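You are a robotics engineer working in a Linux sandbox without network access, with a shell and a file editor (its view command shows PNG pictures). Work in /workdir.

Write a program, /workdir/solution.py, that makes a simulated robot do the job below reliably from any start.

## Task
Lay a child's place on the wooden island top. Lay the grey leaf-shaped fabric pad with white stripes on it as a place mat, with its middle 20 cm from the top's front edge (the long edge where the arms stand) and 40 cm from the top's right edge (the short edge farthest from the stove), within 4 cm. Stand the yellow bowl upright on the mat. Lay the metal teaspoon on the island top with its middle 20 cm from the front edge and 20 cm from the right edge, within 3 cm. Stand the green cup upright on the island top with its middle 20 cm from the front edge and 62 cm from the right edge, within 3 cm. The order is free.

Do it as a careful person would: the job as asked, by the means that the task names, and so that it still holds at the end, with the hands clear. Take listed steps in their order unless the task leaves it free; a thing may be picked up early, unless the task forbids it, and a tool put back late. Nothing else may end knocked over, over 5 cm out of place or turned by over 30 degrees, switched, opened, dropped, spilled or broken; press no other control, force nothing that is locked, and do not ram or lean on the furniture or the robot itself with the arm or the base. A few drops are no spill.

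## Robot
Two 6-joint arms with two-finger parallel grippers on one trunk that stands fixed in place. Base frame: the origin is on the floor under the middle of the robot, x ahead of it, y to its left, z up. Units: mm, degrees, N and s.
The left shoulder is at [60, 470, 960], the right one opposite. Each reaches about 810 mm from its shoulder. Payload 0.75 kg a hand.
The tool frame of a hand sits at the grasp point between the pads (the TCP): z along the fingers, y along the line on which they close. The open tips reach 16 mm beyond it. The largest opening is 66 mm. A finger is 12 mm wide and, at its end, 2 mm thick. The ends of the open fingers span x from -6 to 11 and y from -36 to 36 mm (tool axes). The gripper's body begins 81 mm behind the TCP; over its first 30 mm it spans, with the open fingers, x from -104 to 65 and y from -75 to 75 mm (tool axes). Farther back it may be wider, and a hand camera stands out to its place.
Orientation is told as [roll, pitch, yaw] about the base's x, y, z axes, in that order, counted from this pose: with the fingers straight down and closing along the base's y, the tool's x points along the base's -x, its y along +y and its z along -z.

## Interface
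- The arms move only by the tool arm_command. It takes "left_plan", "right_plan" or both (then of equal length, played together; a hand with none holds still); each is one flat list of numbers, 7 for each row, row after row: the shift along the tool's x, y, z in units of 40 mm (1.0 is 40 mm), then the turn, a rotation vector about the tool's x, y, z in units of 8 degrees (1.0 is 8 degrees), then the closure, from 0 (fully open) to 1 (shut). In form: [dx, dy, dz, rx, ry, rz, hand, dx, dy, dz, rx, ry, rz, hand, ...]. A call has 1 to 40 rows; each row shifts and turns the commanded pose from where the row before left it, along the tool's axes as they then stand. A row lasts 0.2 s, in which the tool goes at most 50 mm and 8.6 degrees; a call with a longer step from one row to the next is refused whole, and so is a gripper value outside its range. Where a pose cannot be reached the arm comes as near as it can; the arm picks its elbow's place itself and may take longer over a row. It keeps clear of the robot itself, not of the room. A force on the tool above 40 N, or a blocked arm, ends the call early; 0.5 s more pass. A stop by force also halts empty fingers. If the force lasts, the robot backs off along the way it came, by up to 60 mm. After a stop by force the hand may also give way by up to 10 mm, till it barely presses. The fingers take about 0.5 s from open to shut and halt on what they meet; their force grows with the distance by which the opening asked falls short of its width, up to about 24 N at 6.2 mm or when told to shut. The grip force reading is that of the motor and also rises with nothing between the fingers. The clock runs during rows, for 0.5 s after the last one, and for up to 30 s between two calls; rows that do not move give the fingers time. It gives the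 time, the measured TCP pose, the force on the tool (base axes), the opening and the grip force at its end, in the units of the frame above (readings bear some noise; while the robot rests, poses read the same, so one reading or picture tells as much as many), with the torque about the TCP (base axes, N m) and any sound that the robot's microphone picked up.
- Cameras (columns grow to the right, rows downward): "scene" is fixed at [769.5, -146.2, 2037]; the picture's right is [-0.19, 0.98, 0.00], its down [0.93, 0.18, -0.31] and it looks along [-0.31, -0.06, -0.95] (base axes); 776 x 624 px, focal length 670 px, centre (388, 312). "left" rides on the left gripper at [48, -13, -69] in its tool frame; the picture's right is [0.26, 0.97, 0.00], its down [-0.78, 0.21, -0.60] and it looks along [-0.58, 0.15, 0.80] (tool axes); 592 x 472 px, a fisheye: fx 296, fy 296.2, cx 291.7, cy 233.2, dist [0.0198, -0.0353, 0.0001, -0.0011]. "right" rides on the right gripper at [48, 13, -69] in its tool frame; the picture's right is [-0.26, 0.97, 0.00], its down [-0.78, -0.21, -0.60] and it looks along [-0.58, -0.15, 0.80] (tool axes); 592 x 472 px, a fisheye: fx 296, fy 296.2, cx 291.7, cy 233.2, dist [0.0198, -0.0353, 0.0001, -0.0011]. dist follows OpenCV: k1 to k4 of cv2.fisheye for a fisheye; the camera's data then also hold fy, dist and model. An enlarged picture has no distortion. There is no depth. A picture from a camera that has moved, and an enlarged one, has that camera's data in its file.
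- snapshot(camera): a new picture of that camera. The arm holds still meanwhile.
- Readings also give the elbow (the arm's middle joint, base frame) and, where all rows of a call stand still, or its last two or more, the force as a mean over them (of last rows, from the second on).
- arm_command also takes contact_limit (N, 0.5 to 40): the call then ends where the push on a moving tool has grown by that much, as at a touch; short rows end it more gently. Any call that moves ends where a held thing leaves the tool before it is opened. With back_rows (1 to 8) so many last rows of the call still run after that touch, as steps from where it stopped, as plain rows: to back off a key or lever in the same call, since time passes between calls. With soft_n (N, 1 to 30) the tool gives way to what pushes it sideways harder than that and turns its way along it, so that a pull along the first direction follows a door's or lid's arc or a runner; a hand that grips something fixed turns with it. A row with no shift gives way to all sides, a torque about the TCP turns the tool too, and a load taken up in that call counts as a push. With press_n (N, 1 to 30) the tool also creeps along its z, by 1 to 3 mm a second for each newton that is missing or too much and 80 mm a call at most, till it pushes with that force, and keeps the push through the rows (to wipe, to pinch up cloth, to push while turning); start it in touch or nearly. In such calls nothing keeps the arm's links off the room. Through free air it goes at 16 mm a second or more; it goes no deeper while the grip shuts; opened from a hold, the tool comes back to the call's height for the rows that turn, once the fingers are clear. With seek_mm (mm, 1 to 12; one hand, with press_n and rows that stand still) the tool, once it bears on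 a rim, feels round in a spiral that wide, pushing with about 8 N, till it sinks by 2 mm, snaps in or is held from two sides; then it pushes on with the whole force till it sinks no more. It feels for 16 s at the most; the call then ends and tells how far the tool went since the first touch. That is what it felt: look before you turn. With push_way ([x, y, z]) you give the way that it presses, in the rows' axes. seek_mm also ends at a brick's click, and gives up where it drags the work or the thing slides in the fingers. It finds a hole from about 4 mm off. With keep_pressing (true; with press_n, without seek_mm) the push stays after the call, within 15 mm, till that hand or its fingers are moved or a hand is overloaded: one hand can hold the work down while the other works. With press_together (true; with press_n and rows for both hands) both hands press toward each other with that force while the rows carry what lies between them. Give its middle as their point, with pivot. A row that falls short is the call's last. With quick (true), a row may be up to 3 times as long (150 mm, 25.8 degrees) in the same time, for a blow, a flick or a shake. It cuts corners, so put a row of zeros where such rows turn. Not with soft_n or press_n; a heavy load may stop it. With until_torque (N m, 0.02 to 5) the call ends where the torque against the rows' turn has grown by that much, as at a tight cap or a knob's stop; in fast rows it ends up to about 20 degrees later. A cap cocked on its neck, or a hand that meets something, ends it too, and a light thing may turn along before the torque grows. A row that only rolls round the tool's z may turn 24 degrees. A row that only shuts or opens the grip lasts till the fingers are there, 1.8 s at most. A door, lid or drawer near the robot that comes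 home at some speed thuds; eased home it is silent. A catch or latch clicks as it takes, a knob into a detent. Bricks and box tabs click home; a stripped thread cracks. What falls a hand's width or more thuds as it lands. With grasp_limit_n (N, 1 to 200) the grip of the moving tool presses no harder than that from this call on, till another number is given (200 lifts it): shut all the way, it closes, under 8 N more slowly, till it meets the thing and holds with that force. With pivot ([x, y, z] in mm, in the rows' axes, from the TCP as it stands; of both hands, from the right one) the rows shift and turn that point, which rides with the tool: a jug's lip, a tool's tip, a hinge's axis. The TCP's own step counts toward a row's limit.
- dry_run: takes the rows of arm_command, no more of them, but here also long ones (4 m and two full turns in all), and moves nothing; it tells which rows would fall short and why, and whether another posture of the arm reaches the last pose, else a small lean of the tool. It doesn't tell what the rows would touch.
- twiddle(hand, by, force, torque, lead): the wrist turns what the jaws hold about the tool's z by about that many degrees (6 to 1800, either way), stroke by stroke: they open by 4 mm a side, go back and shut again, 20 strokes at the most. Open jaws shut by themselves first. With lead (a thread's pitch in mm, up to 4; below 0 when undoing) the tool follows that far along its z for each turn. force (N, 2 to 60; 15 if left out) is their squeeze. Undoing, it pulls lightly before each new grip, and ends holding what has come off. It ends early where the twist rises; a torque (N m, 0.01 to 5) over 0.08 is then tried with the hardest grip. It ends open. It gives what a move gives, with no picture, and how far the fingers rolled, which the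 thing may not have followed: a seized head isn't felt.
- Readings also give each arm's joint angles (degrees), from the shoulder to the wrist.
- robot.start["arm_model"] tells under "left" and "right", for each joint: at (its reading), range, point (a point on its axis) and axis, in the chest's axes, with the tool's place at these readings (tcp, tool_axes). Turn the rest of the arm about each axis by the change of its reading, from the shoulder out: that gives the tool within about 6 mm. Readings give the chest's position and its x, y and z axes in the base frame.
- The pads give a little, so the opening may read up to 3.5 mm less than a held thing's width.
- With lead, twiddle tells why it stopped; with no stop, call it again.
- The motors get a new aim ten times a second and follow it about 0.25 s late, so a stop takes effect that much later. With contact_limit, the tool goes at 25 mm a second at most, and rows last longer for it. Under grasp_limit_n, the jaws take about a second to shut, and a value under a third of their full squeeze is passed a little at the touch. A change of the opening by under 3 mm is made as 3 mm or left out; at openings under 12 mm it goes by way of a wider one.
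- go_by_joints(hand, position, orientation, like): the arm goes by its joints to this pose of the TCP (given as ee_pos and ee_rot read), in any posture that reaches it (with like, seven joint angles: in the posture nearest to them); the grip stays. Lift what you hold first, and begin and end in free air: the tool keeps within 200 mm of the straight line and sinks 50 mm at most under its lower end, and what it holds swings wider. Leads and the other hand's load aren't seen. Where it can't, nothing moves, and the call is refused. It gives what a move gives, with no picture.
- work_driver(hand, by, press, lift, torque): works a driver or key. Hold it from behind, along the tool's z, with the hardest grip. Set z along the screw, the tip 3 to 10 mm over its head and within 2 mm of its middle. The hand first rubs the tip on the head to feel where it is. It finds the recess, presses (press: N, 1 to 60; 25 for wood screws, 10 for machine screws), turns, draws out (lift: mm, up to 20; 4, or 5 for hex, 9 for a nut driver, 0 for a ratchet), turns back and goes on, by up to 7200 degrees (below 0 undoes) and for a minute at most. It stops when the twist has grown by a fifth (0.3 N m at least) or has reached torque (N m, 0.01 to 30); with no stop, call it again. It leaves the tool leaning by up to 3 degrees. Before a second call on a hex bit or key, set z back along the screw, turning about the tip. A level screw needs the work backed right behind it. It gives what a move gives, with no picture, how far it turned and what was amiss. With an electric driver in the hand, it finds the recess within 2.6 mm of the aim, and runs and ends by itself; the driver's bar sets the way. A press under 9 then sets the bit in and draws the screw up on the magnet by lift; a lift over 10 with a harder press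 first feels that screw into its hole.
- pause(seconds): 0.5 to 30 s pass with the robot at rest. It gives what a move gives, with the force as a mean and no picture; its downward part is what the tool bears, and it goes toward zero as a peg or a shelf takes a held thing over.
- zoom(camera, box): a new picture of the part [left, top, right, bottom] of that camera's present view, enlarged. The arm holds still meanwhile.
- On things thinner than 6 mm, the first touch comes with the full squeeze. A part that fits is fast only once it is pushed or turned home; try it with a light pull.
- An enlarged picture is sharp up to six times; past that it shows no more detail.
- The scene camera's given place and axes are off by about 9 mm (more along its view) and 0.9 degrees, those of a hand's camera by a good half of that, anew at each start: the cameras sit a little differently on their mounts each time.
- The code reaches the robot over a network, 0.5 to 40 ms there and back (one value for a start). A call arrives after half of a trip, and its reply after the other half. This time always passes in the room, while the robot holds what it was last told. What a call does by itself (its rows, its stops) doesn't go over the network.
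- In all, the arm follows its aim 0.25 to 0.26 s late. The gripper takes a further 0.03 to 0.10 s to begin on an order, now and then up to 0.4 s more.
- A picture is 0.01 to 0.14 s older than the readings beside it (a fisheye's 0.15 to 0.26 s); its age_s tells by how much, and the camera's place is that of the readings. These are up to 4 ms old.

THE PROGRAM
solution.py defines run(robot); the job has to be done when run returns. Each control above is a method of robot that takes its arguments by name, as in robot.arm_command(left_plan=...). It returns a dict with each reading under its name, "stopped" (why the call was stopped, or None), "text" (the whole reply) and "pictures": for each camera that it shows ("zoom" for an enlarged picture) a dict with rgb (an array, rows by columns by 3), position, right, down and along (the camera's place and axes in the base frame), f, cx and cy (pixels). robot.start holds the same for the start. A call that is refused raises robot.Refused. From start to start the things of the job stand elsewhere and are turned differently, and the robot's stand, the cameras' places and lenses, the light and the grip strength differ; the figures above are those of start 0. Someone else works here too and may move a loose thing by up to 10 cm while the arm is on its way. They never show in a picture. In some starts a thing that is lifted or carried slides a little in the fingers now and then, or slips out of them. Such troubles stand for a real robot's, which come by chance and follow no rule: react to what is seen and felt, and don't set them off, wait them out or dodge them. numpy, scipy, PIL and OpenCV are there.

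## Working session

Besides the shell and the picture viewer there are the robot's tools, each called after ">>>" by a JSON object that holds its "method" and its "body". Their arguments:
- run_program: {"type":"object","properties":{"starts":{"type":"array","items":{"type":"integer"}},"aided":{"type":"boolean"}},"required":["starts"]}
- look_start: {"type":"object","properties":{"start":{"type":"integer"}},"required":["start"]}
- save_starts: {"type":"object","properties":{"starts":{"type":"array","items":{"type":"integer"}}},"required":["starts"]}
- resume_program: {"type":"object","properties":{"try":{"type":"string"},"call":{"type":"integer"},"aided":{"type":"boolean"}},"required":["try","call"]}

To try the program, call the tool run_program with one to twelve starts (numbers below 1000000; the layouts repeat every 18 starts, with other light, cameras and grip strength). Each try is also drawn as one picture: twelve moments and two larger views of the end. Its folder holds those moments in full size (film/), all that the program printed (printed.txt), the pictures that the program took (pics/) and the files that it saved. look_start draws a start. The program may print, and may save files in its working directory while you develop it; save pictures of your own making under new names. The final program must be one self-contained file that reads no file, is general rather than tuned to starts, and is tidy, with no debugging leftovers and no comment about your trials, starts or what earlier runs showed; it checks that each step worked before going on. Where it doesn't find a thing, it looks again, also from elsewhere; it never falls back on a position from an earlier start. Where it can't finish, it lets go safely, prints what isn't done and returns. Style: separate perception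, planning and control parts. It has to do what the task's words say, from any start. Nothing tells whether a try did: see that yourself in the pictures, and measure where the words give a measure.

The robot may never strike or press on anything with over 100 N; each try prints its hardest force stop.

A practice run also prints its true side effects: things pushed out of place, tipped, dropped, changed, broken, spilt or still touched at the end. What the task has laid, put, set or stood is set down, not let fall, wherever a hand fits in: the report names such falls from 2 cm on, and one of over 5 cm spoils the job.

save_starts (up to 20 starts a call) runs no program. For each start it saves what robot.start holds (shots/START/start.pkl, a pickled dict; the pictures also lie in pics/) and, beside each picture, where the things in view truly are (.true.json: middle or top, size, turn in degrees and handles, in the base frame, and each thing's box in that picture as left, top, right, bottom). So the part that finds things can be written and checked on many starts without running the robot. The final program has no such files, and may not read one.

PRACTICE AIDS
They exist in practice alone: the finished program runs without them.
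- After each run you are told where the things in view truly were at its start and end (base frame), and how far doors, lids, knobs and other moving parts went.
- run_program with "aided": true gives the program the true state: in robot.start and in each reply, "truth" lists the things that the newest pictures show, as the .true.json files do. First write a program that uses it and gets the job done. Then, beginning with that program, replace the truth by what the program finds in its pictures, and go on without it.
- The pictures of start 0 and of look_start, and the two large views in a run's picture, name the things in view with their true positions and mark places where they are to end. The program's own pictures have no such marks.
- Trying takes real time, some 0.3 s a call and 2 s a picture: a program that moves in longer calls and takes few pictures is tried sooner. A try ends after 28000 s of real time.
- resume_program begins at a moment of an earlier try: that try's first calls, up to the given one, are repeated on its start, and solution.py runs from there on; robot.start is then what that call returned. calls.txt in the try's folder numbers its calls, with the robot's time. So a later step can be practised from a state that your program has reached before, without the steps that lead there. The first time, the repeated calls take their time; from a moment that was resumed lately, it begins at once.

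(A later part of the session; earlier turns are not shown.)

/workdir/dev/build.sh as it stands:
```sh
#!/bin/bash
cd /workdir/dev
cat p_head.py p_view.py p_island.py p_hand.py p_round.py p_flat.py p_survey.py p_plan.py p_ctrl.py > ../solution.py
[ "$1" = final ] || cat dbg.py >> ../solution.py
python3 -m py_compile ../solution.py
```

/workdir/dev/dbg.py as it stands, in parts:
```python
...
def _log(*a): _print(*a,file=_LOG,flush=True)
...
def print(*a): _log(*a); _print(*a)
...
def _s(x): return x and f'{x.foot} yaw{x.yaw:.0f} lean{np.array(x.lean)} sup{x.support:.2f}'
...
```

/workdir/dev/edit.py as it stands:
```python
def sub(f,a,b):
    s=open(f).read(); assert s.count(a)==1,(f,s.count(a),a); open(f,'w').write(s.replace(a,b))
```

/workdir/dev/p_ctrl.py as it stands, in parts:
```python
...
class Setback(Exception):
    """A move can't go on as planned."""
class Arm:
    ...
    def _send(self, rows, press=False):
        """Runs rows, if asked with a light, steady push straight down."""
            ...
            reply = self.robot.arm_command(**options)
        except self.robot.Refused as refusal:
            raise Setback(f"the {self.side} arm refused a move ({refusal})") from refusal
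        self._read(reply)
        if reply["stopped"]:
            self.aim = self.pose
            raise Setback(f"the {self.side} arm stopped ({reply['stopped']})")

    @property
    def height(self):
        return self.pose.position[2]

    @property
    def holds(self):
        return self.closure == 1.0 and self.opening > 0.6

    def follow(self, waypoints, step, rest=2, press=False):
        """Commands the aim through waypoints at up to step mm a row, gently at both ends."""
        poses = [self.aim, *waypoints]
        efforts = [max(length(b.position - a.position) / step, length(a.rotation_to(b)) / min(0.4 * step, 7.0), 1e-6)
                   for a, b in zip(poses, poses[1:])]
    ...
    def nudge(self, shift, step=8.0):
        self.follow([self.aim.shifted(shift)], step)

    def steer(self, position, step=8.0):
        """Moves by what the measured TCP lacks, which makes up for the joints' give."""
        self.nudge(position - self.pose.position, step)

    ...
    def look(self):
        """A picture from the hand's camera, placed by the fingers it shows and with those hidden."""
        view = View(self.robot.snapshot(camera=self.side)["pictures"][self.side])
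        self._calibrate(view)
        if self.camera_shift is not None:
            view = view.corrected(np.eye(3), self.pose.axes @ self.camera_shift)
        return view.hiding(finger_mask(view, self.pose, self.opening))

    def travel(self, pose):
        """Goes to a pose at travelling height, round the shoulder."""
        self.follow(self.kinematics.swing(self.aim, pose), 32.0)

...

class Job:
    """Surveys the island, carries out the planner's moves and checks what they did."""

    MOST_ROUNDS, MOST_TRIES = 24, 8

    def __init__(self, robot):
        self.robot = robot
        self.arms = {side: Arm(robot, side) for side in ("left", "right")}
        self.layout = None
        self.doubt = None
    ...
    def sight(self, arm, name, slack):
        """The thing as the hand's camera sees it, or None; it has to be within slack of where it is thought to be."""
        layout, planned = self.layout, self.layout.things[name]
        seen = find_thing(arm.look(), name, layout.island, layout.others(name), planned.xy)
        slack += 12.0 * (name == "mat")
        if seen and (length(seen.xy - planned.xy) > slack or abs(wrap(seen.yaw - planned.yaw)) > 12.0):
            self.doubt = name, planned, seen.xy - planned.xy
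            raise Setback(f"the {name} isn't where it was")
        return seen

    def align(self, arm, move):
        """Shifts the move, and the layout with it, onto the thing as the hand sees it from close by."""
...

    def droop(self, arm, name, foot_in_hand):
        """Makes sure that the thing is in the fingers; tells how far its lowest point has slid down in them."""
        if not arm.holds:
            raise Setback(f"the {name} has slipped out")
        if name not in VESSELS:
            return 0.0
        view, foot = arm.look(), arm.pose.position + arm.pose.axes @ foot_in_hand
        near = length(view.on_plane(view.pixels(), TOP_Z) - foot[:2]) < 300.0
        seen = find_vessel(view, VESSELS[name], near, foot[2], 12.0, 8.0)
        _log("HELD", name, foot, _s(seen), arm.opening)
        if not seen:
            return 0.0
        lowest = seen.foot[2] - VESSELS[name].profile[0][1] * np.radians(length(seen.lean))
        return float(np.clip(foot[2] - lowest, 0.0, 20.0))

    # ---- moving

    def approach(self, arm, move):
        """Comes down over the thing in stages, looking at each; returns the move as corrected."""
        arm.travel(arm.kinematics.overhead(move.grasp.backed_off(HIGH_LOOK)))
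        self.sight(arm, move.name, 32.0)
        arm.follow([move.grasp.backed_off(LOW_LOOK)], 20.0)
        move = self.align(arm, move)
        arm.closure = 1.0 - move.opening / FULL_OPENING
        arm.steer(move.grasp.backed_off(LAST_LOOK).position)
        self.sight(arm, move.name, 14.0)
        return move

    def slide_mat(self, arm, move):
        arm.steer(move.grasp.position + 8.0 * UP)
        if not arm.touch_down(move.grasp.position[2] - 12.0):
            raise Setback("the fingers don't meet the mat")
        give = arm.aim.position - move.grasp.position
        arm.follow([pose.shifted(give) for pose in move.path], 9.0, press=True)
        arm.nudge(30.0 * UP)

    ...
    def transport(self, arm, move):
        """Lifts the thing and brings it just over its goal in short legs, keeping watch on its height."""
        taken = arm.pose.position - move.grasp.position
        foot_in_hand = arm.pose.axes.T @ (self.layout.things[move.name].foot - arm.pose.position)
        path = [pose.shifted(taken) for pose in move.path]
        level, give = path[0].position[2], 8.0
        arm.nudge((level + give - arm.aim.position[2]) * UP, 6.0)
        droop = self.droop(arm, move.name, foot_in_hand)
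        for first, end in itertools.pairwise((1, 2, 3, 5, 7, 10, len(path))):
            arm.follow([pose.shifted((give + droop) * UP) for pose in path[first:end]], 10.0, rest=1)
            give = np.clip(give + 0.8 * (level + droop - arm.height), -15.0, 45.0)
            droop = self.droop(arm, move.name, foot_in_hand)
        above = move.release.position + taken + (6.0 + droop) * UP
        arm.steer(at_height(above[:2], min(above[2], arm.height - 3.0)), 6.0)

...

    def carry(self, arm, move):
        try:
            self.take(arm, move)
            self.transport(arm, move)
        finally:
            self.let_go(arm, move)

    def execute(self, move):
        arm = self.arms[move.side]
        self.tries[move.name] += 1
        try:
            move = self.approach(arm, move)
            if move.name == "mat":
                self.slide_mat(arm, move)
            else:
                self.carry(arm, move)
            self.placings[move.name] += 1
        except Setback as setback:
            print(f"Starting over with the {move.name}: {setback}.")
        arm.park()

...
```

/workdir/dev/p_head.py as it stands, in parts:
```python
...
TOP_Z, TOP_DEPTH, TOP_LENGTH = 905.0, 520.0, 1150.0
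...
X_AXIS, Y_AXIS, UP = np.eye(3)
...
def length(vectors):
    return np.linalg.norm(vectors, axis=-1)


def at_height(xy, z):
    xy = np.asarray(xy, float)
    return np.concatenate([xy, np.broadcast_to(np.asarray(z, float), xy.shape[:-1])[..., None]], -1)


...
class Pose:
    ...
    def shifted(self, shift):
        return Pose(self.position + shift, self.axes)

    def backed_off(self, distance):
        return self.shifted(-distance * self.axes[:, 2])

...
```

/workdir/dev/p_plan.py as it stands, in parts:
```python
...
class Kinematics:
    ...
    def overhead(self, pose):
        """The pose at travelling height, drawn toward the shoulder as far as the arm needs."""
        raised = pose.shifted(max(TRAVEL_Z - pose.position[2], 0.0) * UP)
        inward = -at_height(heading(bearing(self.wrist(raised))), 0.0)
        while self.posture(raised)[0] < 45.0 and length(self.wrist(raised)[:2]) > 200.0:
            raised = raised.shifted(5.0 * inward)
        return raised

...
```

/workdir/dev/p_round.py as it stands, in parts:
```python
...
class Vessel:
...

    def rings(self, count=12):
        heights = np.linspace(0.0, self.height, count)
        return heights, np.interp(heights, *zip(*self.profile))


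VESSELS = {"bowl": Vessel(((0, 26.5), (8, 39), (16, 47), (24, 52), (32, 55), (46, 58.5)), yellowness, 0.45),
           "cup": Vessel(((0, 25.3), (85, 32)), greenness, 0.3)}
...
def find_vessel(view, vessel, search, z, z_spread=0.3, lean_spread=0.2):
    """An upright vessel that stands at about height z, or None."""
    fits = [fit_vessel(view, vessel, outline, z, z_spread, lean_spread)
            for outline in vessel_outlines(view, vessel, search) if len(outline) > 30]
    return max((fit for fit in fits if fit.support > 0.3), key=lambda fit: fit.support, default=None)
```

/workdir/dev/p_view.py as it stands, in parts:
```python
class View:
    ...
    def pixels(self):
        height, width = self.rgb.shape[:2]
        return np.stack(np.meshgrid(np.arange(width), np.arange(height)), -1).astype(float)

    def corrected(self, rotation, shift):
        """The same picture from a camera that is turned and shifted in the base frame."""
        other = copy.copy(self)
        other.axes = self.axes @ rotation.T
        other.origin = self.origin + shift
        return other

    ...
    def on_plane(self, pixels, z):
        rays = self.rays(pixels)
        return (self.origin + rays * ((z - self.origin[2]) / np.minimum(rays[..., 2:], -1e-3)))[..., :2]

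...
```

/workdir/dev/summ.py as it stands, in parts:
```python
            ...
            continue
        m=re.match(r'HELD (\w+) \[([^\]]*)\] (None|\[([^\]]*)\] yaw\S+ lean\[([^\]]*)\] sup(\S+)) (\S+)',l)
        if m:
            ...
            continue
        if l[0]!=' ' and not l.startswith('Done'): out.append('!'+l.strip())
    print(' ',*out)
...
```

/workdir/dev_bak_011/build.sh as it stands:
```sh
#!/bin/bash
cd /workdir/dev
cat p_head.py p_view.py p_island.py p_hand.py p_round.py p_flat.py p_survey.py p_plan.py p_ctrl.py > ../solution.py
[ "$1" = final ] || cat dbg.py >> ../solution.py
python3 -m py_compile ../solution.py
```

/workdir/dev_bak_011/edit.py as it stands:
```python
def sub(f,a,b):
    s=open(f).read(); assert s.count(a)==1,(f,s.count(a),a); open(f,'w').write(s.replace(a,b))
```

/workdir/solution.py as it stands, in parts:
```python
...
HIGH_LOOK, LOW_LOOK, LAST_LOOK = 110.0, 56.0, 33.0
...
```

```bash
cd /workdir/dev && cat > /tmp/e2.py <<'E'
from edit import sub
f='p_ctrl.py'
sub(f,'''        slack += 12.0 * (name == "mat")
''','')
sub(f,'''    def droop(self, arm, name, foot_in_hand):
        """Makes sure that the thing is in the fingers; tells how far its lowest point has slid down in them."""
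''','''    def hang(self, arm, name, foot_in_hand):
        """Makes sure that the thing is held; tells how far below its foot's place in the hand it is seen to reach."""
''')
sub(f,'''        if name not in VESSELS:
            return 0.0
        view, foot''','''        if name not in VESSELS:
            return None
        view, foot''')
sub(f,'''        _log("HELD", name, foot, _s(seen), arm.opening)
        if not seen:
            return 0.0
        lowest = seen.foot[2] - VESSELS[name].profile[0][1] * np.radians(length(seen.lean))
        return float(np.clip(foot[2] - lowest, 0.0, 20.0))
''','''        return seen and foot[2] - seen.foot[2] + VESSELS[name].foot_radius * np.radians(length(seen.lean))
''')
sub('p_round.py','''    def rings(self''','''    @property
    def foot_radius(self):
        return self.profile[0][1]

    def rings(self''')
sub(f,'''        arm.travel(arm.kinematics.overhead(move.grasp.backed_off(HIGH_LOOK)))
        self.sight(arm, move.name, 32.0)
        arm.follow([move.grasp.backed_off(LOW_LOOK)], 20.0)
        move = self.align(arm, move)
''','''        self.come_near(arm, move, 32.0)
        move = self.align(arm, move)
''')
sub(f,'''    def approach(self, arm, move):
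        """Comes down over the thing in stages, looking at each; returns the move as corrected."""
''','''    def come_near(self, arm, move, slack):
        """Goes over the thing and, if it is still there, comes down close to it."""
        arm.travel(arm.kinematics.overhead(move.grasp.backed_off(HIGH_LOOK)))
        self.sight(arm, move.name, slack)
        arm.follow([move.grasp.backed_off(LOW_LOOK)], 20.0)

    def approach(self, arm, move):
        """Lines the fingers up just over the thing, looking at each stage; returns the move as corrected."""
''')
sub(f,'''    def slide_mat(self, arm, move):
        arm.steer(''','''    def slide_mat(self, arm, move):
        """Presses the open fingertips lightly on the mat and draws it along."""
        self.come_near(arm, move, 45.0)
        self.sight(arm, "mat", 50.0)
        arm.steer(''')
sub(f,'''        level, give = path[0].position[2], 8.0
        arm.nudge((level + give - arm.aim.position[2]) * UP, 6.0)
        droop = self.droop(arm, move.name, foot_in_hand)
        for first, end in itertools.pairwise((1, 2, 3, 5, 7, 10, len(path))):
            arm.follow([pose.shifted((give + droop) * UP) for pose in path[first:end]], 10.0, rest=1)
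            give = np.clip(give + 0.8 * (level + droop - arm.height), -15.0, 45.0)
            droop = self.droop(arm, move.name, foot_in_hand)
''','''        standing = self.hang(arm, move.name, foot_in_hand)
        level, give, droop = path[0].position[2], 6.0, 0.0
        for first, end in itertools.pairwise((0, 1, 2, 3, 5, 7, 10, len(path))):
            leg = [pose.shifted((give + droop) * UP) for pose in path[first:end]]
            if first == 0:
                arm.nudge((leg[0].position[2] - arm.aim.position[2]) * UP, 6.0)
            else:
                arm.follow(leg, 10.0, rest=1)
                give = np.clip(give + 0.8 * (level + droop - arm.height), -15.0, 45.0)
            hanging = self.hang(arm, move.name, foot_in_hand)
            if standing is not None and hanging is not None:
                droop = np.clip(hanging - standing, 0.0, 20.0)
''')
sub(f,'''    def carry(self, arm, move):
        try:
''','''    def carry(self, arm, move):
        move = self.approach(arm, move)
        try:
''')
sub(f,'''            move = self.approach(arm, move)
            if move.name == "mat":''','''            if move.name == "mat":''')
E
PYTHONPATH=. python3 /tmp/e2.py && sed -n '/def hang/,/def execute/p' p_ctrl.py
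```

```text
    def hang(self, arm, name, foot_in_hand):
        """Makes sure that the thing is held; tells how far below its foot's place in the hand it is seen to reach."""
        if not arm.holds:
            raise Setback(f"the {name} has slipped out")
        if name not in VESSELS:
            return None
        view, foot = arm.look(), arm.pose.position + arm.pose.axes @ foot_in_hand
        near = length(view.on_plane(view.pixels(), TOP_Z) - foot[:2]) < 300.0
        seen = find_vessel(view, VESSELS[name], near, foot[2], 12.0, 8.0)
        return seen and foot[2] - seen.foot[2] + VESSELS[name].foot_radius * np.radians(length(seen.lean))

    # ---- moving

    def come_near(self, arm, move, slack):
        """Goes over the thing and, if it is still there, comes down close to it."""
        arm.travel(arm.kinematics.overhead(move.grasp.backed_off(HIGH_LOOK)))
        self.sight(arm, move.name, slack)
        arm.follow([move.grasp.backed_off(LOW_LOOK)], 20.0)

    def approach(self, arm, move):
        """Lines the fingers up just over the thing, looking at each stage; returns the move as corrected."""
        self.come_near(arm, move, 32.0)
        move = self.align(arm, move)
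        arm.closure = 1.0 - move.opening / FULL_OPENING
        arm.steer(move.grasp.backed_off(LAST_LOOK).position)
        self.sight(arm, move.name, 14.0)
        return move

    def slide_mat(self, arm, move):
        """Presses the open fingertips lightly on the mat and draws it along."""
        self.come_near(arm, move, 45.0)
        self.sight(arm, "mat", 50.0)
        arm.steer(move.grasp.position + 8.0 * UP)
        if not arm.touch_down(move.grasp.position[2] - 12.0):
            raise Setback("the fingers don't meet the mat")
        give = arm.aim.position - move.grasp.position
        arm.follow([pose.shifted(give) for pose in move.path], 9.0, press=True)
        arm.nudge(30.0 * UP)

    def take(self, arm, move):
        """Straddles the rim or the spoon's neck and shuts the fingers."""
        near = move.grasp.backed_off(14.0).position
        arm.steer(near)
        if length(near - arm.pose.position) > 12.0:
            raise Setback(f"the {arm.side} hand doesn't get to the {move.name}")
        if move.name == "spoon":
            arm.steer(move.grasp.position + 6.0 * UP)
            if not arm.touch_down(move.grasp.position[2] - 12.0):
                raise Setback("the fingers don't meet the top")
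            arm.nudge(4.0 * UP)
        else:
            arm.steer(move.grasp.position)
        arm.grip(0.0)
        if not arm.holds:
            raise Setback(f"the fingers missed the {move.name}")

    def transport(self, arm, move):
        """Lifts the thing and brings it just over its goal in short legs, keeping watch on its height."""
        taken = arm.pose.position - move.grasp.position
        foot_in_hand = arm.pose.axes.T @ (self.layout.things[move.name].foot - arm.pose.position)
        path = [pose.shifted(taken) for pose in move.path]
        standing = self.hang(arm, move.name, foot_in_hand)
        level, give, droop = path[0].position[2], 6.0, 0.0
        for first, end in itertools.pairwise((0, 1, 2, 3, 5, 7, 10, len(path))):
            leg = [pose.shifted((give + droop) * UP) for pose in path[first:end]]
            if first == 0:
                arm.nudge((leg[0].position[2] - arm.aim.position[2]) * UP, 6.0)
            else:
                arm.follow(leg, 10.0, rest=1)
                give = np.clip(give + 0.8 * (level + droop - arm.height), -15.0, 45.0)
            hanging = self.hang(arm, move.name, foot_in_hand)
            if standing is not None and hanging is not None:
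                droop = np.clip(hanging - standing, 0.0, 20.0)
        above = move.release.position + taken + (6.0 + droop) * UP
        arm.steer(at_height(above[:2], min(above[2], arm.height - 3.0)), 6.0)

    def let_go(self, arm, move):
        """Sets down whatever is held, where it is, and opens the fingers."""
        try:
            if arm.holds:
                arm.touch_down(min(move.grasp.position[2], move.release.position[2]) - MAT_HEIGHT - 12.0)
                arm.nudge(3.0 * UP)
        finally:
            arm.grip(move.opening)

    def carry(self, arm, move):
        move = self.approach(arm, move)
        try:
            self.take(arm, move)
            self.transport(arm, move)
        finally:
            self.let_go(arm, move)

    def execute(self, move):
```

```bash
cd /workdir/dev && cat > /tmp/e3.py <<'E'
from edit import sub
f='p_ctrl.py'
s=open(f).read()
a=s.index('    def hang(self'); b=s.index('    # ---- moving')
s=s[:a]+s[b:]
a=s.index('        foot_in_hand = arm.pose.axes.T'); b=s.index('    def let_go')
s=s[:a]+'''        path = [pose.shifted(taken) for pose in move.path]
        load = Load(arm, move.name, self.layout.things[move.name].foot)
        level, give = path[0].position[2], 8.0
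        arm.nudge((level + give - arm.aim.position[2]) * UP, 6.0)
        load.check()
        for first, end in itertools.pairwise((1, 2, 3, 5, 7, 10, len(path))):
            arm.follow([pose.shifted((give + load.droop) * UP) for pose in path[first:end]], 10.0, rest=1)
            give = np.clip(give + 0.8 * (level + load.droop - arm.height), -15.0, 45.0)
            load.check()
        above = move.release.position + taken + (6.0 + load.droop) * UP
        arm.steer(at_height(above[:2], min(above[2], arm.height - 3.0)), 6.0)

'''+s[b:]
s=s.replace('''class Job:
''','''class Load:
    """A thing in the fingers, watched from the moment it is gripped and still stands."""

    def __init__(self, arm, name, foot):
        self.arm, self.name = arm, name
        self.foot_in_hand = arm.pose.axes.T @ (foot - arm.pose.position)
        self.standing = self._hang()
        self.droop = 0.0

    def _hang(self):
        """How far a vessel is seen to reach below its foot's place in the hand, or None."""
        vessel = VESSELS.get(self.name)
        if not vessel:
            return None
        view, foot = self.arm.look(), self.arm.pose.position + self.arm.pose.axes @ self.foot_in_hand
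        near = length(view.on_plane(view.pixels(), TOP_Z) - foot[:2]) < 300.0
        seen = find_vessel(view, vessel, near, foot[2], 12.0, 8.0)
        return seen and foot[2] - seen.foot[2] + vessel.foot_radius * np.radians(length(seen.lean))

    def check(self):
        """Makes sure that the thing is still held, and notes how far it has slid down in the fingers."""
        if not self.arm.holds:
            raise Setback(f"the {self.name} has slipped out")
        hang = self._hang()
        if hang is not None and self.standing is not None:
            self.droop = float(np.clip(hang - self.standing, 0.0, 20.0))


class Job:
''')
open(f,'w').write(s)
s=open('dbg.py').read()
s+='''
DROPS=False
_check=Load.check; _done=set(); _JOB=[]
_ji=Job.__init__
def _ji2(self,r): _ji(self,r); _JOB.append(self)
Job.__init__=_ji2
def _check2(self):
    _check(self); self.k=getattr(self,'k',0)+1
    foot=self.arm.pose.position+self.arm.pose.axes@self.foot_in_hand
    _log('HELD',self.name,foot,'droop %.1f'%self.droop,self.arm.opening)
    if DROPS and self.name not in _done:
        rng=np.random.default_rng(int(abs(_JOB[0].robot.start['left_ee_pos'][0])*10)); D=rng.uniform(95,150); K=rng.integers(2,7)
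        if (length(foot[:2]-_JOB[0].layout.things['mat'].xy)<D if self.name=='bowl' else self.k==K):
            _done.add(self.name); print('TEST drop',self.name); self.arm.closure=0.75; self.arm._send([[0.]*6]); self.arm.closure=1.0; self.arm.opening=0.
            raise Setback('test drop')
Load.check=_check2
'''
open('dbg.py','w').write(s)
s=open('summ.py').read()
a=s.index("        m=re.match(r'HELD"); b=s.index("        if l[0]!=' '")
s=s[:a]+'''        m=re.match(r'HELD (\\w+) \\[([^\\]]*)\\] droop (\\S+) (\\S+)',l)
        if m:
            if m[1] in truth and m[1]!='spoon' and H:
                half={'bowl':23,'cup':43}[m[1]]; p,t,y=truth[m[1]]; z=p[2]-half
                out.append(f"h{z-905:.0f}t{t}d{float(m[3]):.0f}")
            continue
'''+s[b:]
open('summ.py','w').write(s)
E
PYTHONPATH=. python3 /tmp/e3.py && ./build.sh && echo ok
```

```text
ok
```

>>> {"method": "run_program", "body": {"starts": [7,14,15,16,17,10], "aided": true}}

```text
start 7: the program ran to its end; ended at 244 s after 163 calls; force stops 0; side effects: none; picture: runs/012_start7/film.png
truly, at the start (base frame, mm): pot holder middle [540.0, -200.0, 914.0], turned 90.0 degrees; island top top [560.0, -40.0, 905.0], turned 90.0 degrees; toddler bowl middle [390.0, 150.0, 928.0], turned 90.0 degrees; teaspoon middle [348.0, -270.0, 912.0], turned 90.0 degrees; toddler cup middle [454.0, 269.0, 948.0], turned -163.0 degrees; baby bottle middle [492.0, 465.0, 980.0], turned -30.0 degrees
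truly, at the end (base frame, mm): pot holder middle [515.0, -41.0, 914.0], turned 90.0 degrees; island top top [560.0, -40.0, 905.0], turned 90.0 degrees; toddler bowl middle [513.0, -45.0, 945.0], turned 83.0 degrees; teaspoon middle [506.0, -245.0, 912.0], turned -2.0 degrees; toddler cup middle [502.0, 173.0, 948.0], turned -81.0 degrees
Starting over with the spoon: the spoon isn't where it was.
Done: the mat is 2 mm from its goal.
Done: the bowl is 15 mm from its goal.
Done: the cup is 6 mm from its goal.
Done: the spoon is 9 mm from its goal.

start 14: the program ran to its end; ended at 285 s after 191 calls; force stops 0; side effects: none; picture: runs/012_start14/film.png
truly, at the start (base frame, mm): pot holder middle [541.0, -199.0, 914.0], turned 90.0 degrees; island top top [560.0, -40.0, 905.0], turned 90.0 degrees; toddler bowl middle [397.0, 180.0, 928.0], turned -52.0 degrees; teaspoon middle [342.0, -237.0, 912.0], turned 90.0 degrees; toddler cup middle [549.0, 237.0, 948.0], turned 159.0 degrees; baby bottle middle [492.0, 465.0, 980.0], turned -30.0 degrees
truly, at the end (base frame, mm): pot holder middle [514.0, -42.0, 914.0], turned 90.0 degrees; toddler bowl middle [507.0, -43.0, 945.0], turned -39.0 degrees; teaspoon middle [500.0, -243.0, 912.0], turned 1.0 degrees; toddler cup middle [504.0, 175.0, 948.0], turned 97.0 degrees
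Starting over with the cup: the cup isn't where it was.
Done: the mat is 2 mm from its goal.
Done: the bowl is 9 mm from its goal.
Done: the cup is 6 mm from its goal.
Done: the spoon is 4 mm from its goal.

start 15: the program ran to its end; ended at 178 s after 116 calls; force stops 0; side effects: none; picture: runs/012_start15/film.png
truly, at the start (base frame, mm): pot holder middle [491.0, -199.0, 914.0], turned 90.0 degrees; island top top [510.0, -40.0, 905.0], turned 90.0 degrees; toddler bowl middle [340.0, 150.0, 928.0], turned 90.0 degrees; teaspoon middle [331.0, -348.0, 912.0], turned 90.0 degrees; toddler cup middle [303.0, 272.0, 948.0], turned 176.0 degrees; baby bottle middle [442.0, 465.0, 980.0], turned -30.0 degrees
truly, at the end (base frame, mm): pot holder middle [464.0, -46.0, 914.0], turned 90.0 degrees; island top top [510.0, -40.0, 905.0], turned 90.0 degrees; toddler bowl middle [460.0, -47.0, 945.0], turned 107.0 degrees; teaspoon middle [443.0, -249.0, 912.0], turned -15.0 degrees; toddler cup middle [463.0, 180.0, 948.0], turned 173.0 degrees; baby bottle middle [442.0, 465.0, 980.0], turned -30.0 degrees
Done: the mat is 3 mm from its goal.
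Done: the bowl is 12 mm from its goal.
Done: the cup is 11 mm from its goal.
Done: the spoon is 10 mm from its goal.

start 16: the program ran to its end; ended at 187 s after 124 calls; force stops 0; side effects: none; picture: runs/012_start16/film.png
truly, at the start (base frame, mm): pot holder middle [490.0, -150.0, 914.0], turned 90.0 degrees; island top top [510.0, 10.0, 905.0], turned 90.0 degrees; toddler bowl middle [391.0, 210.0, 928.0], turned 5.0 degrees; teaspoon middle [282.0, -210.0, 912.0], turned 90.0 degrees; toddler cup middle [405.0, 334.0, 948.0], turned 3.0 degrees
truly, at the end (base frame, mm): pot holder middle [466.0, 10.0, 914.0], turned 89.0 degrees; island top top [510.0, 10.0, 905.0], turned 90.0 degrees; toddler bowl middle [462.0, 10.0, 945.0], turned 12.0 degrees; teaspoon middle [444.0, -184.0, 912.0], turned -2.0 degrees; toddler cup middle [451.0, 227.0, 948.0], turned 9.0 degrees
Starting over with the bowl: the bowl isn't where it was.
Done: the mat is 2 mm from its goal.
Done: the bowl is 12 mm from its goal.
Done: the cup is 2 mm from its goal.
Done: the spoon is 8 mm from its goal.

start 17: the program ran to its end; ended at 176 s after 117 calls; force stops 0; side effects: none; picture: runs/012_start17/film.png
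truly, at the start (base frame, mm): pot holder middle [490.0, -200.0, 914.0], turned 90.0 degrees; island top top [510.0, -40.0, 905.0], turned 90.0 degrees; toddler bowl middle [361.0, 161.0, 928.0], turned -74.0 degrees; teaspoon middle [284.0, -167.0, 912.0], turned 90.0 degrees; toddler cup middle [353.0, 295.0, 948.0], turned -170.0 degrees; toddler cup middle [680.0, 10.0, 948.0], turned 90.0 degrees; baby bottle middle [442.0, 465.0, 980.0], turned -30.0 degrees
truly, at the end (base frame, mm): pot holder middle [462.0, -45.0, 914.0], turned 89.0 degrees; island top top [510.0, -40.0, 905.0], turned 90.0 degrees; toddler bowl middle [451.0, -53.0, 945.0], turned -142.0 degrees; teaspoon middle [462.0, -245.0, 912.0], turned -2.0 degrees; toddler cup middle [454.0, 177.0, 948.0], turned 149.0 degrees; baby bottle middle [442.0, 465.0, 980.0], turned -30.0 degrees
Done: the mat is 4 mm from its goal.
Done: the bowl is 12 mm from its goal.
Done: the cup is 2 mm from its goal.
Done: the spoon is 14 mm from its goal.

start 10: the program ran to its end; ended at 194 s after 128 calls; force stops 0; side effects: none; picture: runs/012_start10/film.png
truly, at the start (base frame, mm): pot holder middle [491.0, -149.0, 914.0], turned 90.0 degrees; island top top [510.0, 10.0, 905.0], turned 90.0 degrees; toddler bowl middle [340.0, 200.0, 928.0], turned 90.0 degrees; teaspoon middle [301.0, -265.0, 912.0], turned 90.0 degrees; toddler cup middle [314.0, 330.0, 948.0], turned -165.0 degrees; toddler cup middle [680.0, 60.0, 948.0], turned 90.0 degrees
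truly, at the end (base frame, mm): pot holder middle [476.0, 5.0, 915.0], turned 86.0 degrees; island top top [510.0, 10.0, 905.0], turned 90.0 degrees; toddler bowl middle [448.0, 0.0, 944.0], turned 57.0 degrees; teaspoon middle [443.0, -204.0, 912.0], turned -11.0 degrees; toddler cup middle [447.0, 224.0, 948.0], turned -156.0 degrees; baby bottle middle [442.0, 515.0, 980.0], turned -30.0 degrees
Starting over with the bowl: the bowl isn't where it was.
Starting over with the cup: the cup isn't where it was.
Done: the mat is 12 mm from its goal.
Done: the bowl is 18 mm from its goal.
Done: the cup is 6 mm from its goal.
Done: the spoon is 15 mm from its goal.
```

```bash
cd /workdir && python3 dev/summ.py -h runs/012_start*
```

```text
== runs/012_start10
  @3 mat/r (-21,2|.60) (-18,-7|.44)
  @16 bowl/l (-21,2|.96) !Starting over with the bowl: the bowl isn't where it was.
  @20 bowl/l (-22,5|.99) (-12,11|.96) (-7,12|.83) h35t6d0 h46t6d0 h39t6d0 h36t6d0 h35t6d0 h34t6d0 h34t6d0
  @55 cup/l (-9,-16|.92) (-6,-11|.83) !Starting over with the cup: the cup isn't where it was.
  @63 cup/l (-20,-9|.00) (-16,-5|.96) (-14,-3|.83) h17t4d0 h25t4d0 h19t4d0 h18t4d0 h17t4d0 h19t4d0 h18t4d0
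  @98 spoon/r (-8,9|.77) (-5,7|.75) (-5,5|.73)
  end: bowl on mat [-28  -5  29] tilts {'mat': '87', 'bowl': '7', 'spoon': '13', 'cup': '0'}
== runs/012_start14
  @3 mat/r (-22,-25|.47) (-23,-31|.29)
  @16 cup/l (11,7|.00) [cup MOVED [-84  40   0] @20 d162->113] (4,-5|.50) !Starting over with the cup: the cup isn't where it was.
  @24 cup/l (16,-5|.00) (12,-7|.96) (10,-8|.72) h20t9d0 h22t9d0 h23t8d0 h23t7d0 h20t6d0 h16t6d0 h17t5d0
  @59 spoon/r (11,-15|.75) (6,-9|.74) (5,-9|.73)
  @89 spoon/r (5,-15|.77) (3,-4|.76) (2,-3|.75)
  @120 bowl/l (16,-4|.96) (7,-7|.83) (6,-8|.83) h8t4d0 h15t4d0 h21t3d1 h16t3d1 h15t3d1 h14t3d1 h15t3d1
  @155 bowl/r (8,-10|.00) (1,-4|.92) (-0,-0|.88) h28t3d0 h17t3d0 h28t3d1 h39t3d0 h37t3d0 h38t4d0 h40t4d0
  end: bowl on mat [-7 -1 31] tilts {'mat': '92', 'bowl': '5', 'spoon': '18', 'cup': '0'}
== runs/012_start15
  @3 mat/r (-20,0|.53) (-20,-6|.39)
  @16 cup/l (2,0|.00) (-0,-1|.96) (0,-0|.83) h17t2d0 h24t3d0 h19t3d0 h18t3d0 h17t3d0 h17t3d0 h17t3d0
  @51 bowl/l (-1,2|.75) (-1,2|.67) (-3,3|.67) h32t4d4 h47t4d4 h41t4d4 h39t4d3 h40t4d3 h38t4d1 h36t4d1
  @86 spoon/r (-2,4|.79) (-2,4|.77) (-1,4|.76)
  end: bowl on mat [-4 -1 31] tilts {'mat': '92', 'bowl': '6', 'spoon': '13', 'cup': '0'}
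== runs/012_start16
  @3 mat/r (-20,1|.62) (-19,-7|.45)
  @16 bowl/l (0,4|.99) [bowl MOVED [-69  39   0] @20 d202->82] (18,-4|.79) !Starting over with the bowl: the bowl isn't where it was.
  @24 bowl/l (-1,6|.00) (-1,3|.96) (-2,2|.82) h39t4d0 h46t5d0 h38t4d0 h37t5d0 h36t5d0 h36t4d0 h35t4d0
  @59 cup/l (-2,1|.00) (-1,1|.96) (-0,1|.88) h15t1d1 h23t1d1 h19t1d1 h18t1d1 h16t1d1 h15t1d1 h16t1d1
  @94 spoon/r (-8,6|.76) (-4,5|.78) (-4,4|.79)
  end: bowl on mat [-4  0 31] tilts {'mat': '92', 'bowl': '5', 'spoon': '13', 'cup': '0'}
== runs/012_start17
  @3 mat/r (-17,-21|.47) (-21,-19|.31)
  @16 bowl/l (-1,-1|.00) (-1,-2|.92) (-1,-2|.83) h32t6d2 h43t5d2 h44t4d2 h39t4d2 h39t4d1 h35t4d1 h37t4d0
  @51 cup/l (0,-2|.00) (0,-2|.92) (0,-2|.83) h19t1d0 h27t0d0 h18t1d1 h17t0d1 h17t0d1 h15t0d1 h16t0d1
  @86 spoon/r (12,-11|.79) (5,-6|.72) (4,-6|.71)
  end: bowl on mat [-11  -8  31] tilts {'mat': '92', 'bowl': '7', 'spoon': '5', 'cup': '0'}
== runs/012_start7
  @3 mat/r (-18,-21|.49) (-22,-20|.26)
  @16 cup/l (8,3|.00) (6,3|.96) (5,2|.79) h17t11d0 h18t11d0 h22t11d1 h21t11d0 h19t11d0 h16t11d0 h30t10d0
  @51 spoon/r (8,-9|.81) (4,-5|.75) [spoon MOVED [ 29 -56   0] @57 d69->70] (17,244|.53) !Starting over with the spoon: the spoon isn't where it was.
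  @61 spoon/r (5,-10|.74) (2,-6|.66) (3,-6|.64)
  @91 bowl/l (10,-10|.96) (5,-12|.83) (4,-12|.79) h13t2d1 h19t1d1 h23t0d1 h18t0d2 h17t0d1 h17t0d2 h16t0d1
  @126 bowl/r (6,-10|.92) (0,-4|.73) (-0,-3|.56) h24t7d0 h17t7d2 h29t7d3 h43t7d1 h45t7d2 h43t8d3 h46t8d4
  end: bowl on mat [-2 -4 31] tilts {'mat': '92', 'bowl': '7', 'spoon': '18', 'cup': '0'}
```

View /workdir/runs/012_start17/film.png

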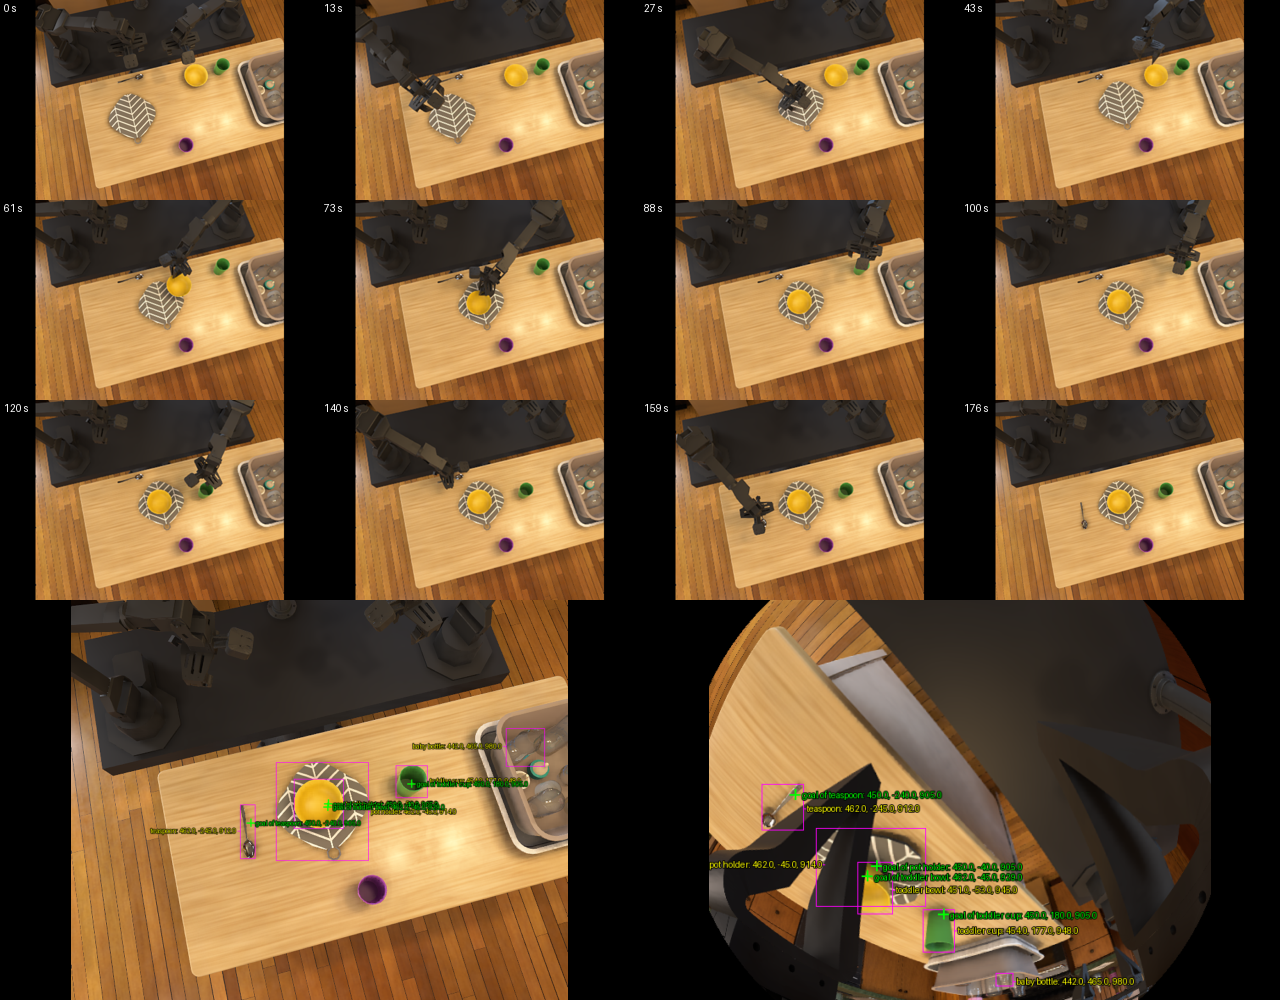

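```bash
cd /workdir/dev && sed -i 's/level, give = path\[0\].position\[2\], 8.0/level, give = path[0].position[2], 5.0/' p_ctrl.py && sed -i 's/^DROPS=False/DROPS=True/' dbg.py && ./build.sh && grep -n "\.5[3-7] " /workdir/runs/012_start7/log.txt | cut -c1-200
```

```text
112:  .53 right holder[515,-41,914]t89y90 bowl[390,150,928]t0y90 teaspoon[348,-270,912]t0y90 cup[502,173,948]t0y-81
114:  .54 t92.6 r _follow2<come_near<approach n11 [352.6, -270.5, 980.4] [-0.5, 0.9, 91.4] F[1.0, 1.5, 6.4] w66.0 g0.1 
116:  .55 right holder[515,-41,914]t89y90 bowl[390,150,928]t0y90 teaspoon[348,-270,912]t0y90 cup[502,173,948]t0y-81
118:  .56 t95.2 r _follow2<steer<approach n8 [351.9, -275.9, 953.8] [-0.5, 0.7, 91.4] F[0.6, 2.0, 6.6] w30.0 g0.1 
120:  .57 right holder[515,-41,914]t89y90 bowl[390,150,928]t0y90 teaspoon[377,-326,912]t18y94 cup[502,173,948]t0y-81
```

>>> {"method": "run_program", "body": {"starts": [18,21,22,23,26,27,29,30], "aided": true}}

```text
start 18: the program ran to its end; ended at 345 s after 233 calls; force stops 0; side effects: none; picture: runs/013_start18/film.png
truly, at the start (base frame, mm): pot holder middle [540.0, -250.0, 914.0], turned 90.0 degrees; island top top [560.0, -90.0, 905.0], turned 90.0 degrees; toddler bowl middle [385.0, 109.0, 928.0], turned 81.0 degrees; teaspoon middle [365.0, -296.0, 912.0], turned 90.0 degrees; toddler cup middle [365.0, 236.0, 948.0], turned -44.0 degrees; baby bottle middle [492.0, 415.0, 980.0], turned -30.0 degrees
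truly, at the end (base frame, mm): pot holder middle [515.0, -97.0, 914.0], turned 90.0 degrees; island top top [560.0, -90.0, 905.0], turned 90.0 degrees; toddler bowl middle [507.0, -93.0, 946.0], turned 97.0 degrees; teaspoon middle [494.0, -286.0, 912.0], turned 2.0 degrees; toddler cup middle [499.0, 129.0, 948.0], turned -138.0 degrees; baby bottle middle [492.0, 415.0, 980.0], turned -30.0 degrees
Starting over with the cup: the cup isn't where it was.
TEST drop cup
Starting over with the cup: test drop.
TEST drop spoon
Starting over with the spoon: test drop.
TEST drop bowl
Starting over with the bowl: test drop.
Done: the mat is 5 mm from its goal.
Done: the bowl is 8 mm from its goal.
Done: the cup is 5 mm from its goal.
Done: the spoon is 9 mm from its goal.

start 21: the program ran to its end; ended at 365 s after 254 calls; force stops 0; side effects: none; picture: runs/013_start21/film.png
truly, at the start (base frame, mm): pot holder middle [490.0, -200.0, 914.0], turned 90.0 degrees; island top top [510.0, -40.0, 905.0], turned 90.0 degrees; toddler bowl middle [323.0, 189.0, 928.0], turned -137.0 degrees; teaspoon middle [289.0, -389.0, 912.0], turned 90.0 degrees; toddler cup middle [487.0, 259.0, 948.0], turned 42.0 degrees; toddler cup middle [680.0, 10.0, 948.0], turned 90.0 degrees; baby bottle middle [442.0, 465.0, 980.0], turned -30.0 degrees
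truly, at the end (base frame, mm): pot holder middle [467.0, -37.0, 914.0], turned 90.0 degrees; island top top [510.0, -40.0, 905.0], turned 90.0 degrees; toddler bowl middle [457.0, -30.0, 945.0], turned -145.0 degrees; teaspoon middle [289.0, -389.0, 912.0], turned 90.0 degrees; toddler cup middle [452.0, 171.0, 948.0], turned 45.0 degrees; baby bottle middle [442.0, 465.0, 980.0], turned -30.0 degrees
Starting over with the bowl: the bowl isn't where it was.
TEST drop bowl
Starting over with the bowl: test drop.
TEST drop cup
Starting over with the cup: test drop.
Starting over with the spoon: the spoon isn't where it was.
Starting over with the spoon: the spoon isn't where it was.
Starting over with the spoon: the spoon isn't where it was.
Starting over with the spoon: the spoon isn't where it was.
Starting over with the spoon: the spoon isn't where it was.
Starting over with the spoon: the spoon isn't where it was.
Starting over with the spoon: the spoon isn't where it was.
Starting over with the spoon: the spoon isn't where it was.
Done: the mat is 8 mm from its goal.
Done: the bowl is 17 mm from its goal.
Done: the cup is 6 mm from its goal.
Not done: the spoon is 217 mm from its goal.

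start 22: the program ran to its end; ended at 285 s after 197 calls; force stops 0; side effects: none; picture: runs/013_start22/film.png
truly, at the start (base frame, mm): pot holder middle [491.0, -149.0, 914.0], turned 90.0 degrees; island top top [510.0, 10.0, 905.0], turned 90.0 degrees; toddler bowl middle [383.0, 211.0, 928.0], turned -161.0 degrees; teaspoon middle [287.0, -175.0, 912.0], turned 90.0 degrees; toddler cup middle [345.0, 342.0, 948.0], turned 106.0 degrees; baby bottle middle [442.0, 515.0, 980.0], turned -30.0 degrees
truly, at the end (base frame, mm): pot holder middle [467.0, 10.0, 914.0], turned 89.0 degrees; island top top [510.0, 10.0, 905.0], turned 90.0 degrees; toddler bowl middle [455.0, 3.0, 945.0], turned -175.0 degrees; teaspoon middle [447.0, -189.0, 913.0], turned 1.0 degrees; toddler cup middle [456.0, 235.0, 948.0], turned 126.0 degrees; baby bottle middle [442.0, 515.0, 980.0], turned -30.0 degrees
Starting over with the bowl: the bowl isn't where it was.
TEST drop bowl
Starting over with the bowl: test drop.
TEST drop cup
Starting over with the cup: test drop.
TEST drop spoon
Starting over with the spoon: test drop.
Done: the mat is 4 mm from its goal.
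Done: the bowl is 12 mm from its goal.
Done: the cup is 8 mm from its goal.
Done: the spoon is 2 mm from its goal.

start 23: the program ran to its end; ended at 407 s after 288 calls; force stops 0; side effects: none; picture: runs/013_start23/film.png
truly, at the start (base frame, mm): pot holder middle [541.0, -199.0, 914.0], turned 90.0 degrees; island top top [560.0, -40.0, 905.0], turned 90.0 degrees; toddler bowl middle [378.0, 164.0, 928.0], turned 96.0 degrees; teaspoon middle [341.0, -272.0, 912.0], turned 90.0 degrees; toddler cup middle [403.0, 292.0, 948.0], turned 59.0 degrees
truly, at the end (base frame, mm): pot holder middle [531.0, -36.0, 915.0], turned 88.0 degrees; island top top [560.0, -40.0, 905.0], turned 90.0 degrees; toddler bowl middle [511.0, -42.0, 945.0], turned 107.0 degrees; teaspoon middle [503.0, -239.0, 912.0], turned 3.0 degrees; toddler cup middle [513.0, 179.0, 948.0], turned 76.0 degrees; baby bottle middle [492.0, 465.0, 980.0], turned -30.0 degrees
TEST drop cup
Starting over with the cup: test drop.
Starting over with the spoon: the spoon isn't where it was.
TEST drop spoon
Starting over with the spoon: test drop.
TEST drop bowl
Starting over with the bowl: test drop.
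Done: the mat is 19 mm from its goal.
Done: the bowl is 11 mm from its goal.
Done: the cup is 11 mm from its goal.
Done: the spoon is 3 mm from its goal.

start 26: the program ran to its end; ended at 274 s after 197 calls; force stops 0; side effects: none; picture: runs/013_start26/film.png
truly, at the start (base frame, mm): pot holder middle [490.0, -150.0, 914.0], turned 90.0 degrees; island top top [510.0, 10.0, 905.0], turned 90.0 degrees; toddler bowl middle [386.0, 217.0, 928.0], turned 170.0 degrees; teaspoon middle [313.0, -318.0, 912.0], turned 90.0 degrees; toddler cup middle [351.0, 343.0, 948.0], turned 52.0 degrees; toddler cup middle [680.0, 60.0, 948.0], turned 90.0 degrees
truly, at the end (base frame, mm): pot holder middle [480.0, 8.0, 914.0], turned 87.0 degrees; island top top [510.0, 10.0, 905.0], turned 90.0 degrees; toddler bowl middle [475.0, 4.0, 945.0], turned 156.0 degrees; teaspoon middle [448.0, -186.0, 912.0], turned 2.0 degrees; toddler cup middle [449.0, 229.0, 948.0], turned 79.0 degrees
TEST drop bowl
Starting over with the bowl: test drop.
TEST drop cup
Starting over with the cup: test drop.
TEST drop spoon
Starting over with the spoon: test drop.
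Done: the mat is 13 mm from its goal.
Done: the bowl is 14 mm from its goal.
Done: the cup is 2 mm from its goal.
Done: the spoon is 4 mm from its goal.

start 27: the program ran to its end; ended at 295 s after 209 calls; force stops 0; side effects: none; picture: runs/013_start27/film.png
truly, at the start (base frame, mm): pot holder middle [490.0, -200.0, 914.0], turned 90.0 degrees; island top top [510.0, -40.0, 905.0], turned 90.0 degrees; toddler bowl middle [447.0, 154.0, 928.0], turned -82.0 degrees; teaspoon middle [282.0, -218.0, 912.0], turned 90.0 degrees; toddler cup middle [383.0, 299.0, 948.0], turned 82.0 degrees; baby bottle middle [442.0, 465.0, 980.0], turned -30.0 degrees
truly, at the end (base frame, mm): pot holder middle [471.0, -45.0, 915.0], turned 89.0 degrees; island top top [510.0, -40.0, 905.0], turned 90.0 degrees; toddler bowl middle [452.0, -57.0, 944.0], turned -103.0 degrees; teaspoon middle [453.0, -245.0, 912.0], turned -1.0 degrees; toddler cup middle [450.0, 175.0, 948.0], turned 68.0 degrees; baby bottle middle [442.0, 465.0, 980.0], turned -30.0 degrees
TEST drop bowl
Starting over with the bowl: test drop.
TEST drop cup
Starting over with the cup: test drop.
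Starting over with the cup: the cup isn't where it was.
TEST drop spoon
Starting over with the spoon: test drop.
Done: the mat is 11 mm from its goal.
Done: the bowl is 13 mm from its goal.
Done: the cup is 1 mm from its goal.
Done: the spoon is 5 mm from its goal.

start 29: the program ran to its end; ended at 271 s after 190 calls; force stops 0; side effects: none; picture: runs/013_start29/film.png
truly, at the start (base frame, mm): pot holder middle [490.0, -250.0, 914.0], turned 90.0 degrees; island top top [510.0, -90.0, 905.0], turned 90.0 degrees; toddler bowl middle [329.0, 117.0, 928.0], turned 1.0 degrees; teaspoon middle [283.0, -381.0, 912.0], turned 90.0 degrees; toddler cup middle [458.0, 246.0, 948.0], turned 169.0 degrees; baby bottle middle [442.0, 415.0, 980.0], turned -30.0 degrees; toddler cup middle [680.0, -40.0, 948.0], turned 90.0 degrees
truly, at the end (base frame, mm): pot holder middle [467.0, -93.0, 915.0], turned 89.0 degrees; island top top [510.0, -90.0, 905.0], turned 90.0 degrees; toddler bowl middle [438.0, -94.0, 944.0], turned 1.0 degrees; teaspoon middle [442.0, -286.0, 912.0], turned -3.0 degrees; toddler cup middle [453.0, 127.0, 948.0], turned 133.0 degrees; baby bottle middle [442.0, 415.0, 980.0], turned -30.0 degrees; baby bottle middle [440.0, 510.0, 1000.0], turned -150.0 degrees; bottle teat ring middle [513.0, 408.0, 940.0], turned 90.0 degrees
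TEST drop bowl
Starting over with the bowl: test drop.
TEST drop cup
Starting over with the cup: test drop.
TEST drop spoon
Starting over with the spoon: test drop.
Done: the mat is 7 mm from its goal.
Done: the bowl is 18 mm from its goal.
Done: the cup is 3 mm from its goal.
Done: the spoon is 7 mm from its goal.

start 30: the program ran to its end; ended at 286 s after 203 calls; force stops 0; side effects: none; picture: runs/013_start30/film.png
truly, at the start (base frame, mm): pot holder middle [490.0, -200.0, 914.0], turned 90.0 degrees; island top top [510.0, -40.0, 905.0], turned 90.0 degrees; toddler bowl middle [381.0, 161.0, 928.0], turned 96.0 degrees; teaspoon middle [296.0, -214.0, 912.0], turned 90.0 degrees; toddler cup middle [394.0, 290.0, 948.0], turned -87.0 degrees; toddler cup middle [680.0, 10.0, 948.0], turned 90.0 degrees; baby bottle middle [442.0, 465.0, 980.0], turned -30.0 degrees
truly, at the end (base frame, mm): pot holder middle [466.0, -42.0, 914.0], turned 90.0 degrees; island top top [510.0, -40.0, 905.0], turned 90.0 degrees; toddler bowl middle [464.0, -50.0, 945.0], turned 57.0 degrees; teaspoon middle [451.0, -240.0, 912.0], turned -1.0 degrees; toddler cup middle [453.0, 173.0, 948.0], turned -144.0 degrees; baby bottle middle [442.0, 465.0, 980.0], turned -30.0 degrees
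TEST drop spoon
Starting over with the spoon: test drop.
TEST drop bowl
Starting over with the bowl: test drop.
TEST drop cup
Starting over with the cup: test drop.
Done: the mat is 3 mm from its goal.
Done: the bowl is 16 mm from its goal.
Done: the cup is 4 mm from its goal.
Done: the spoon is 2 mm from its goal.
```

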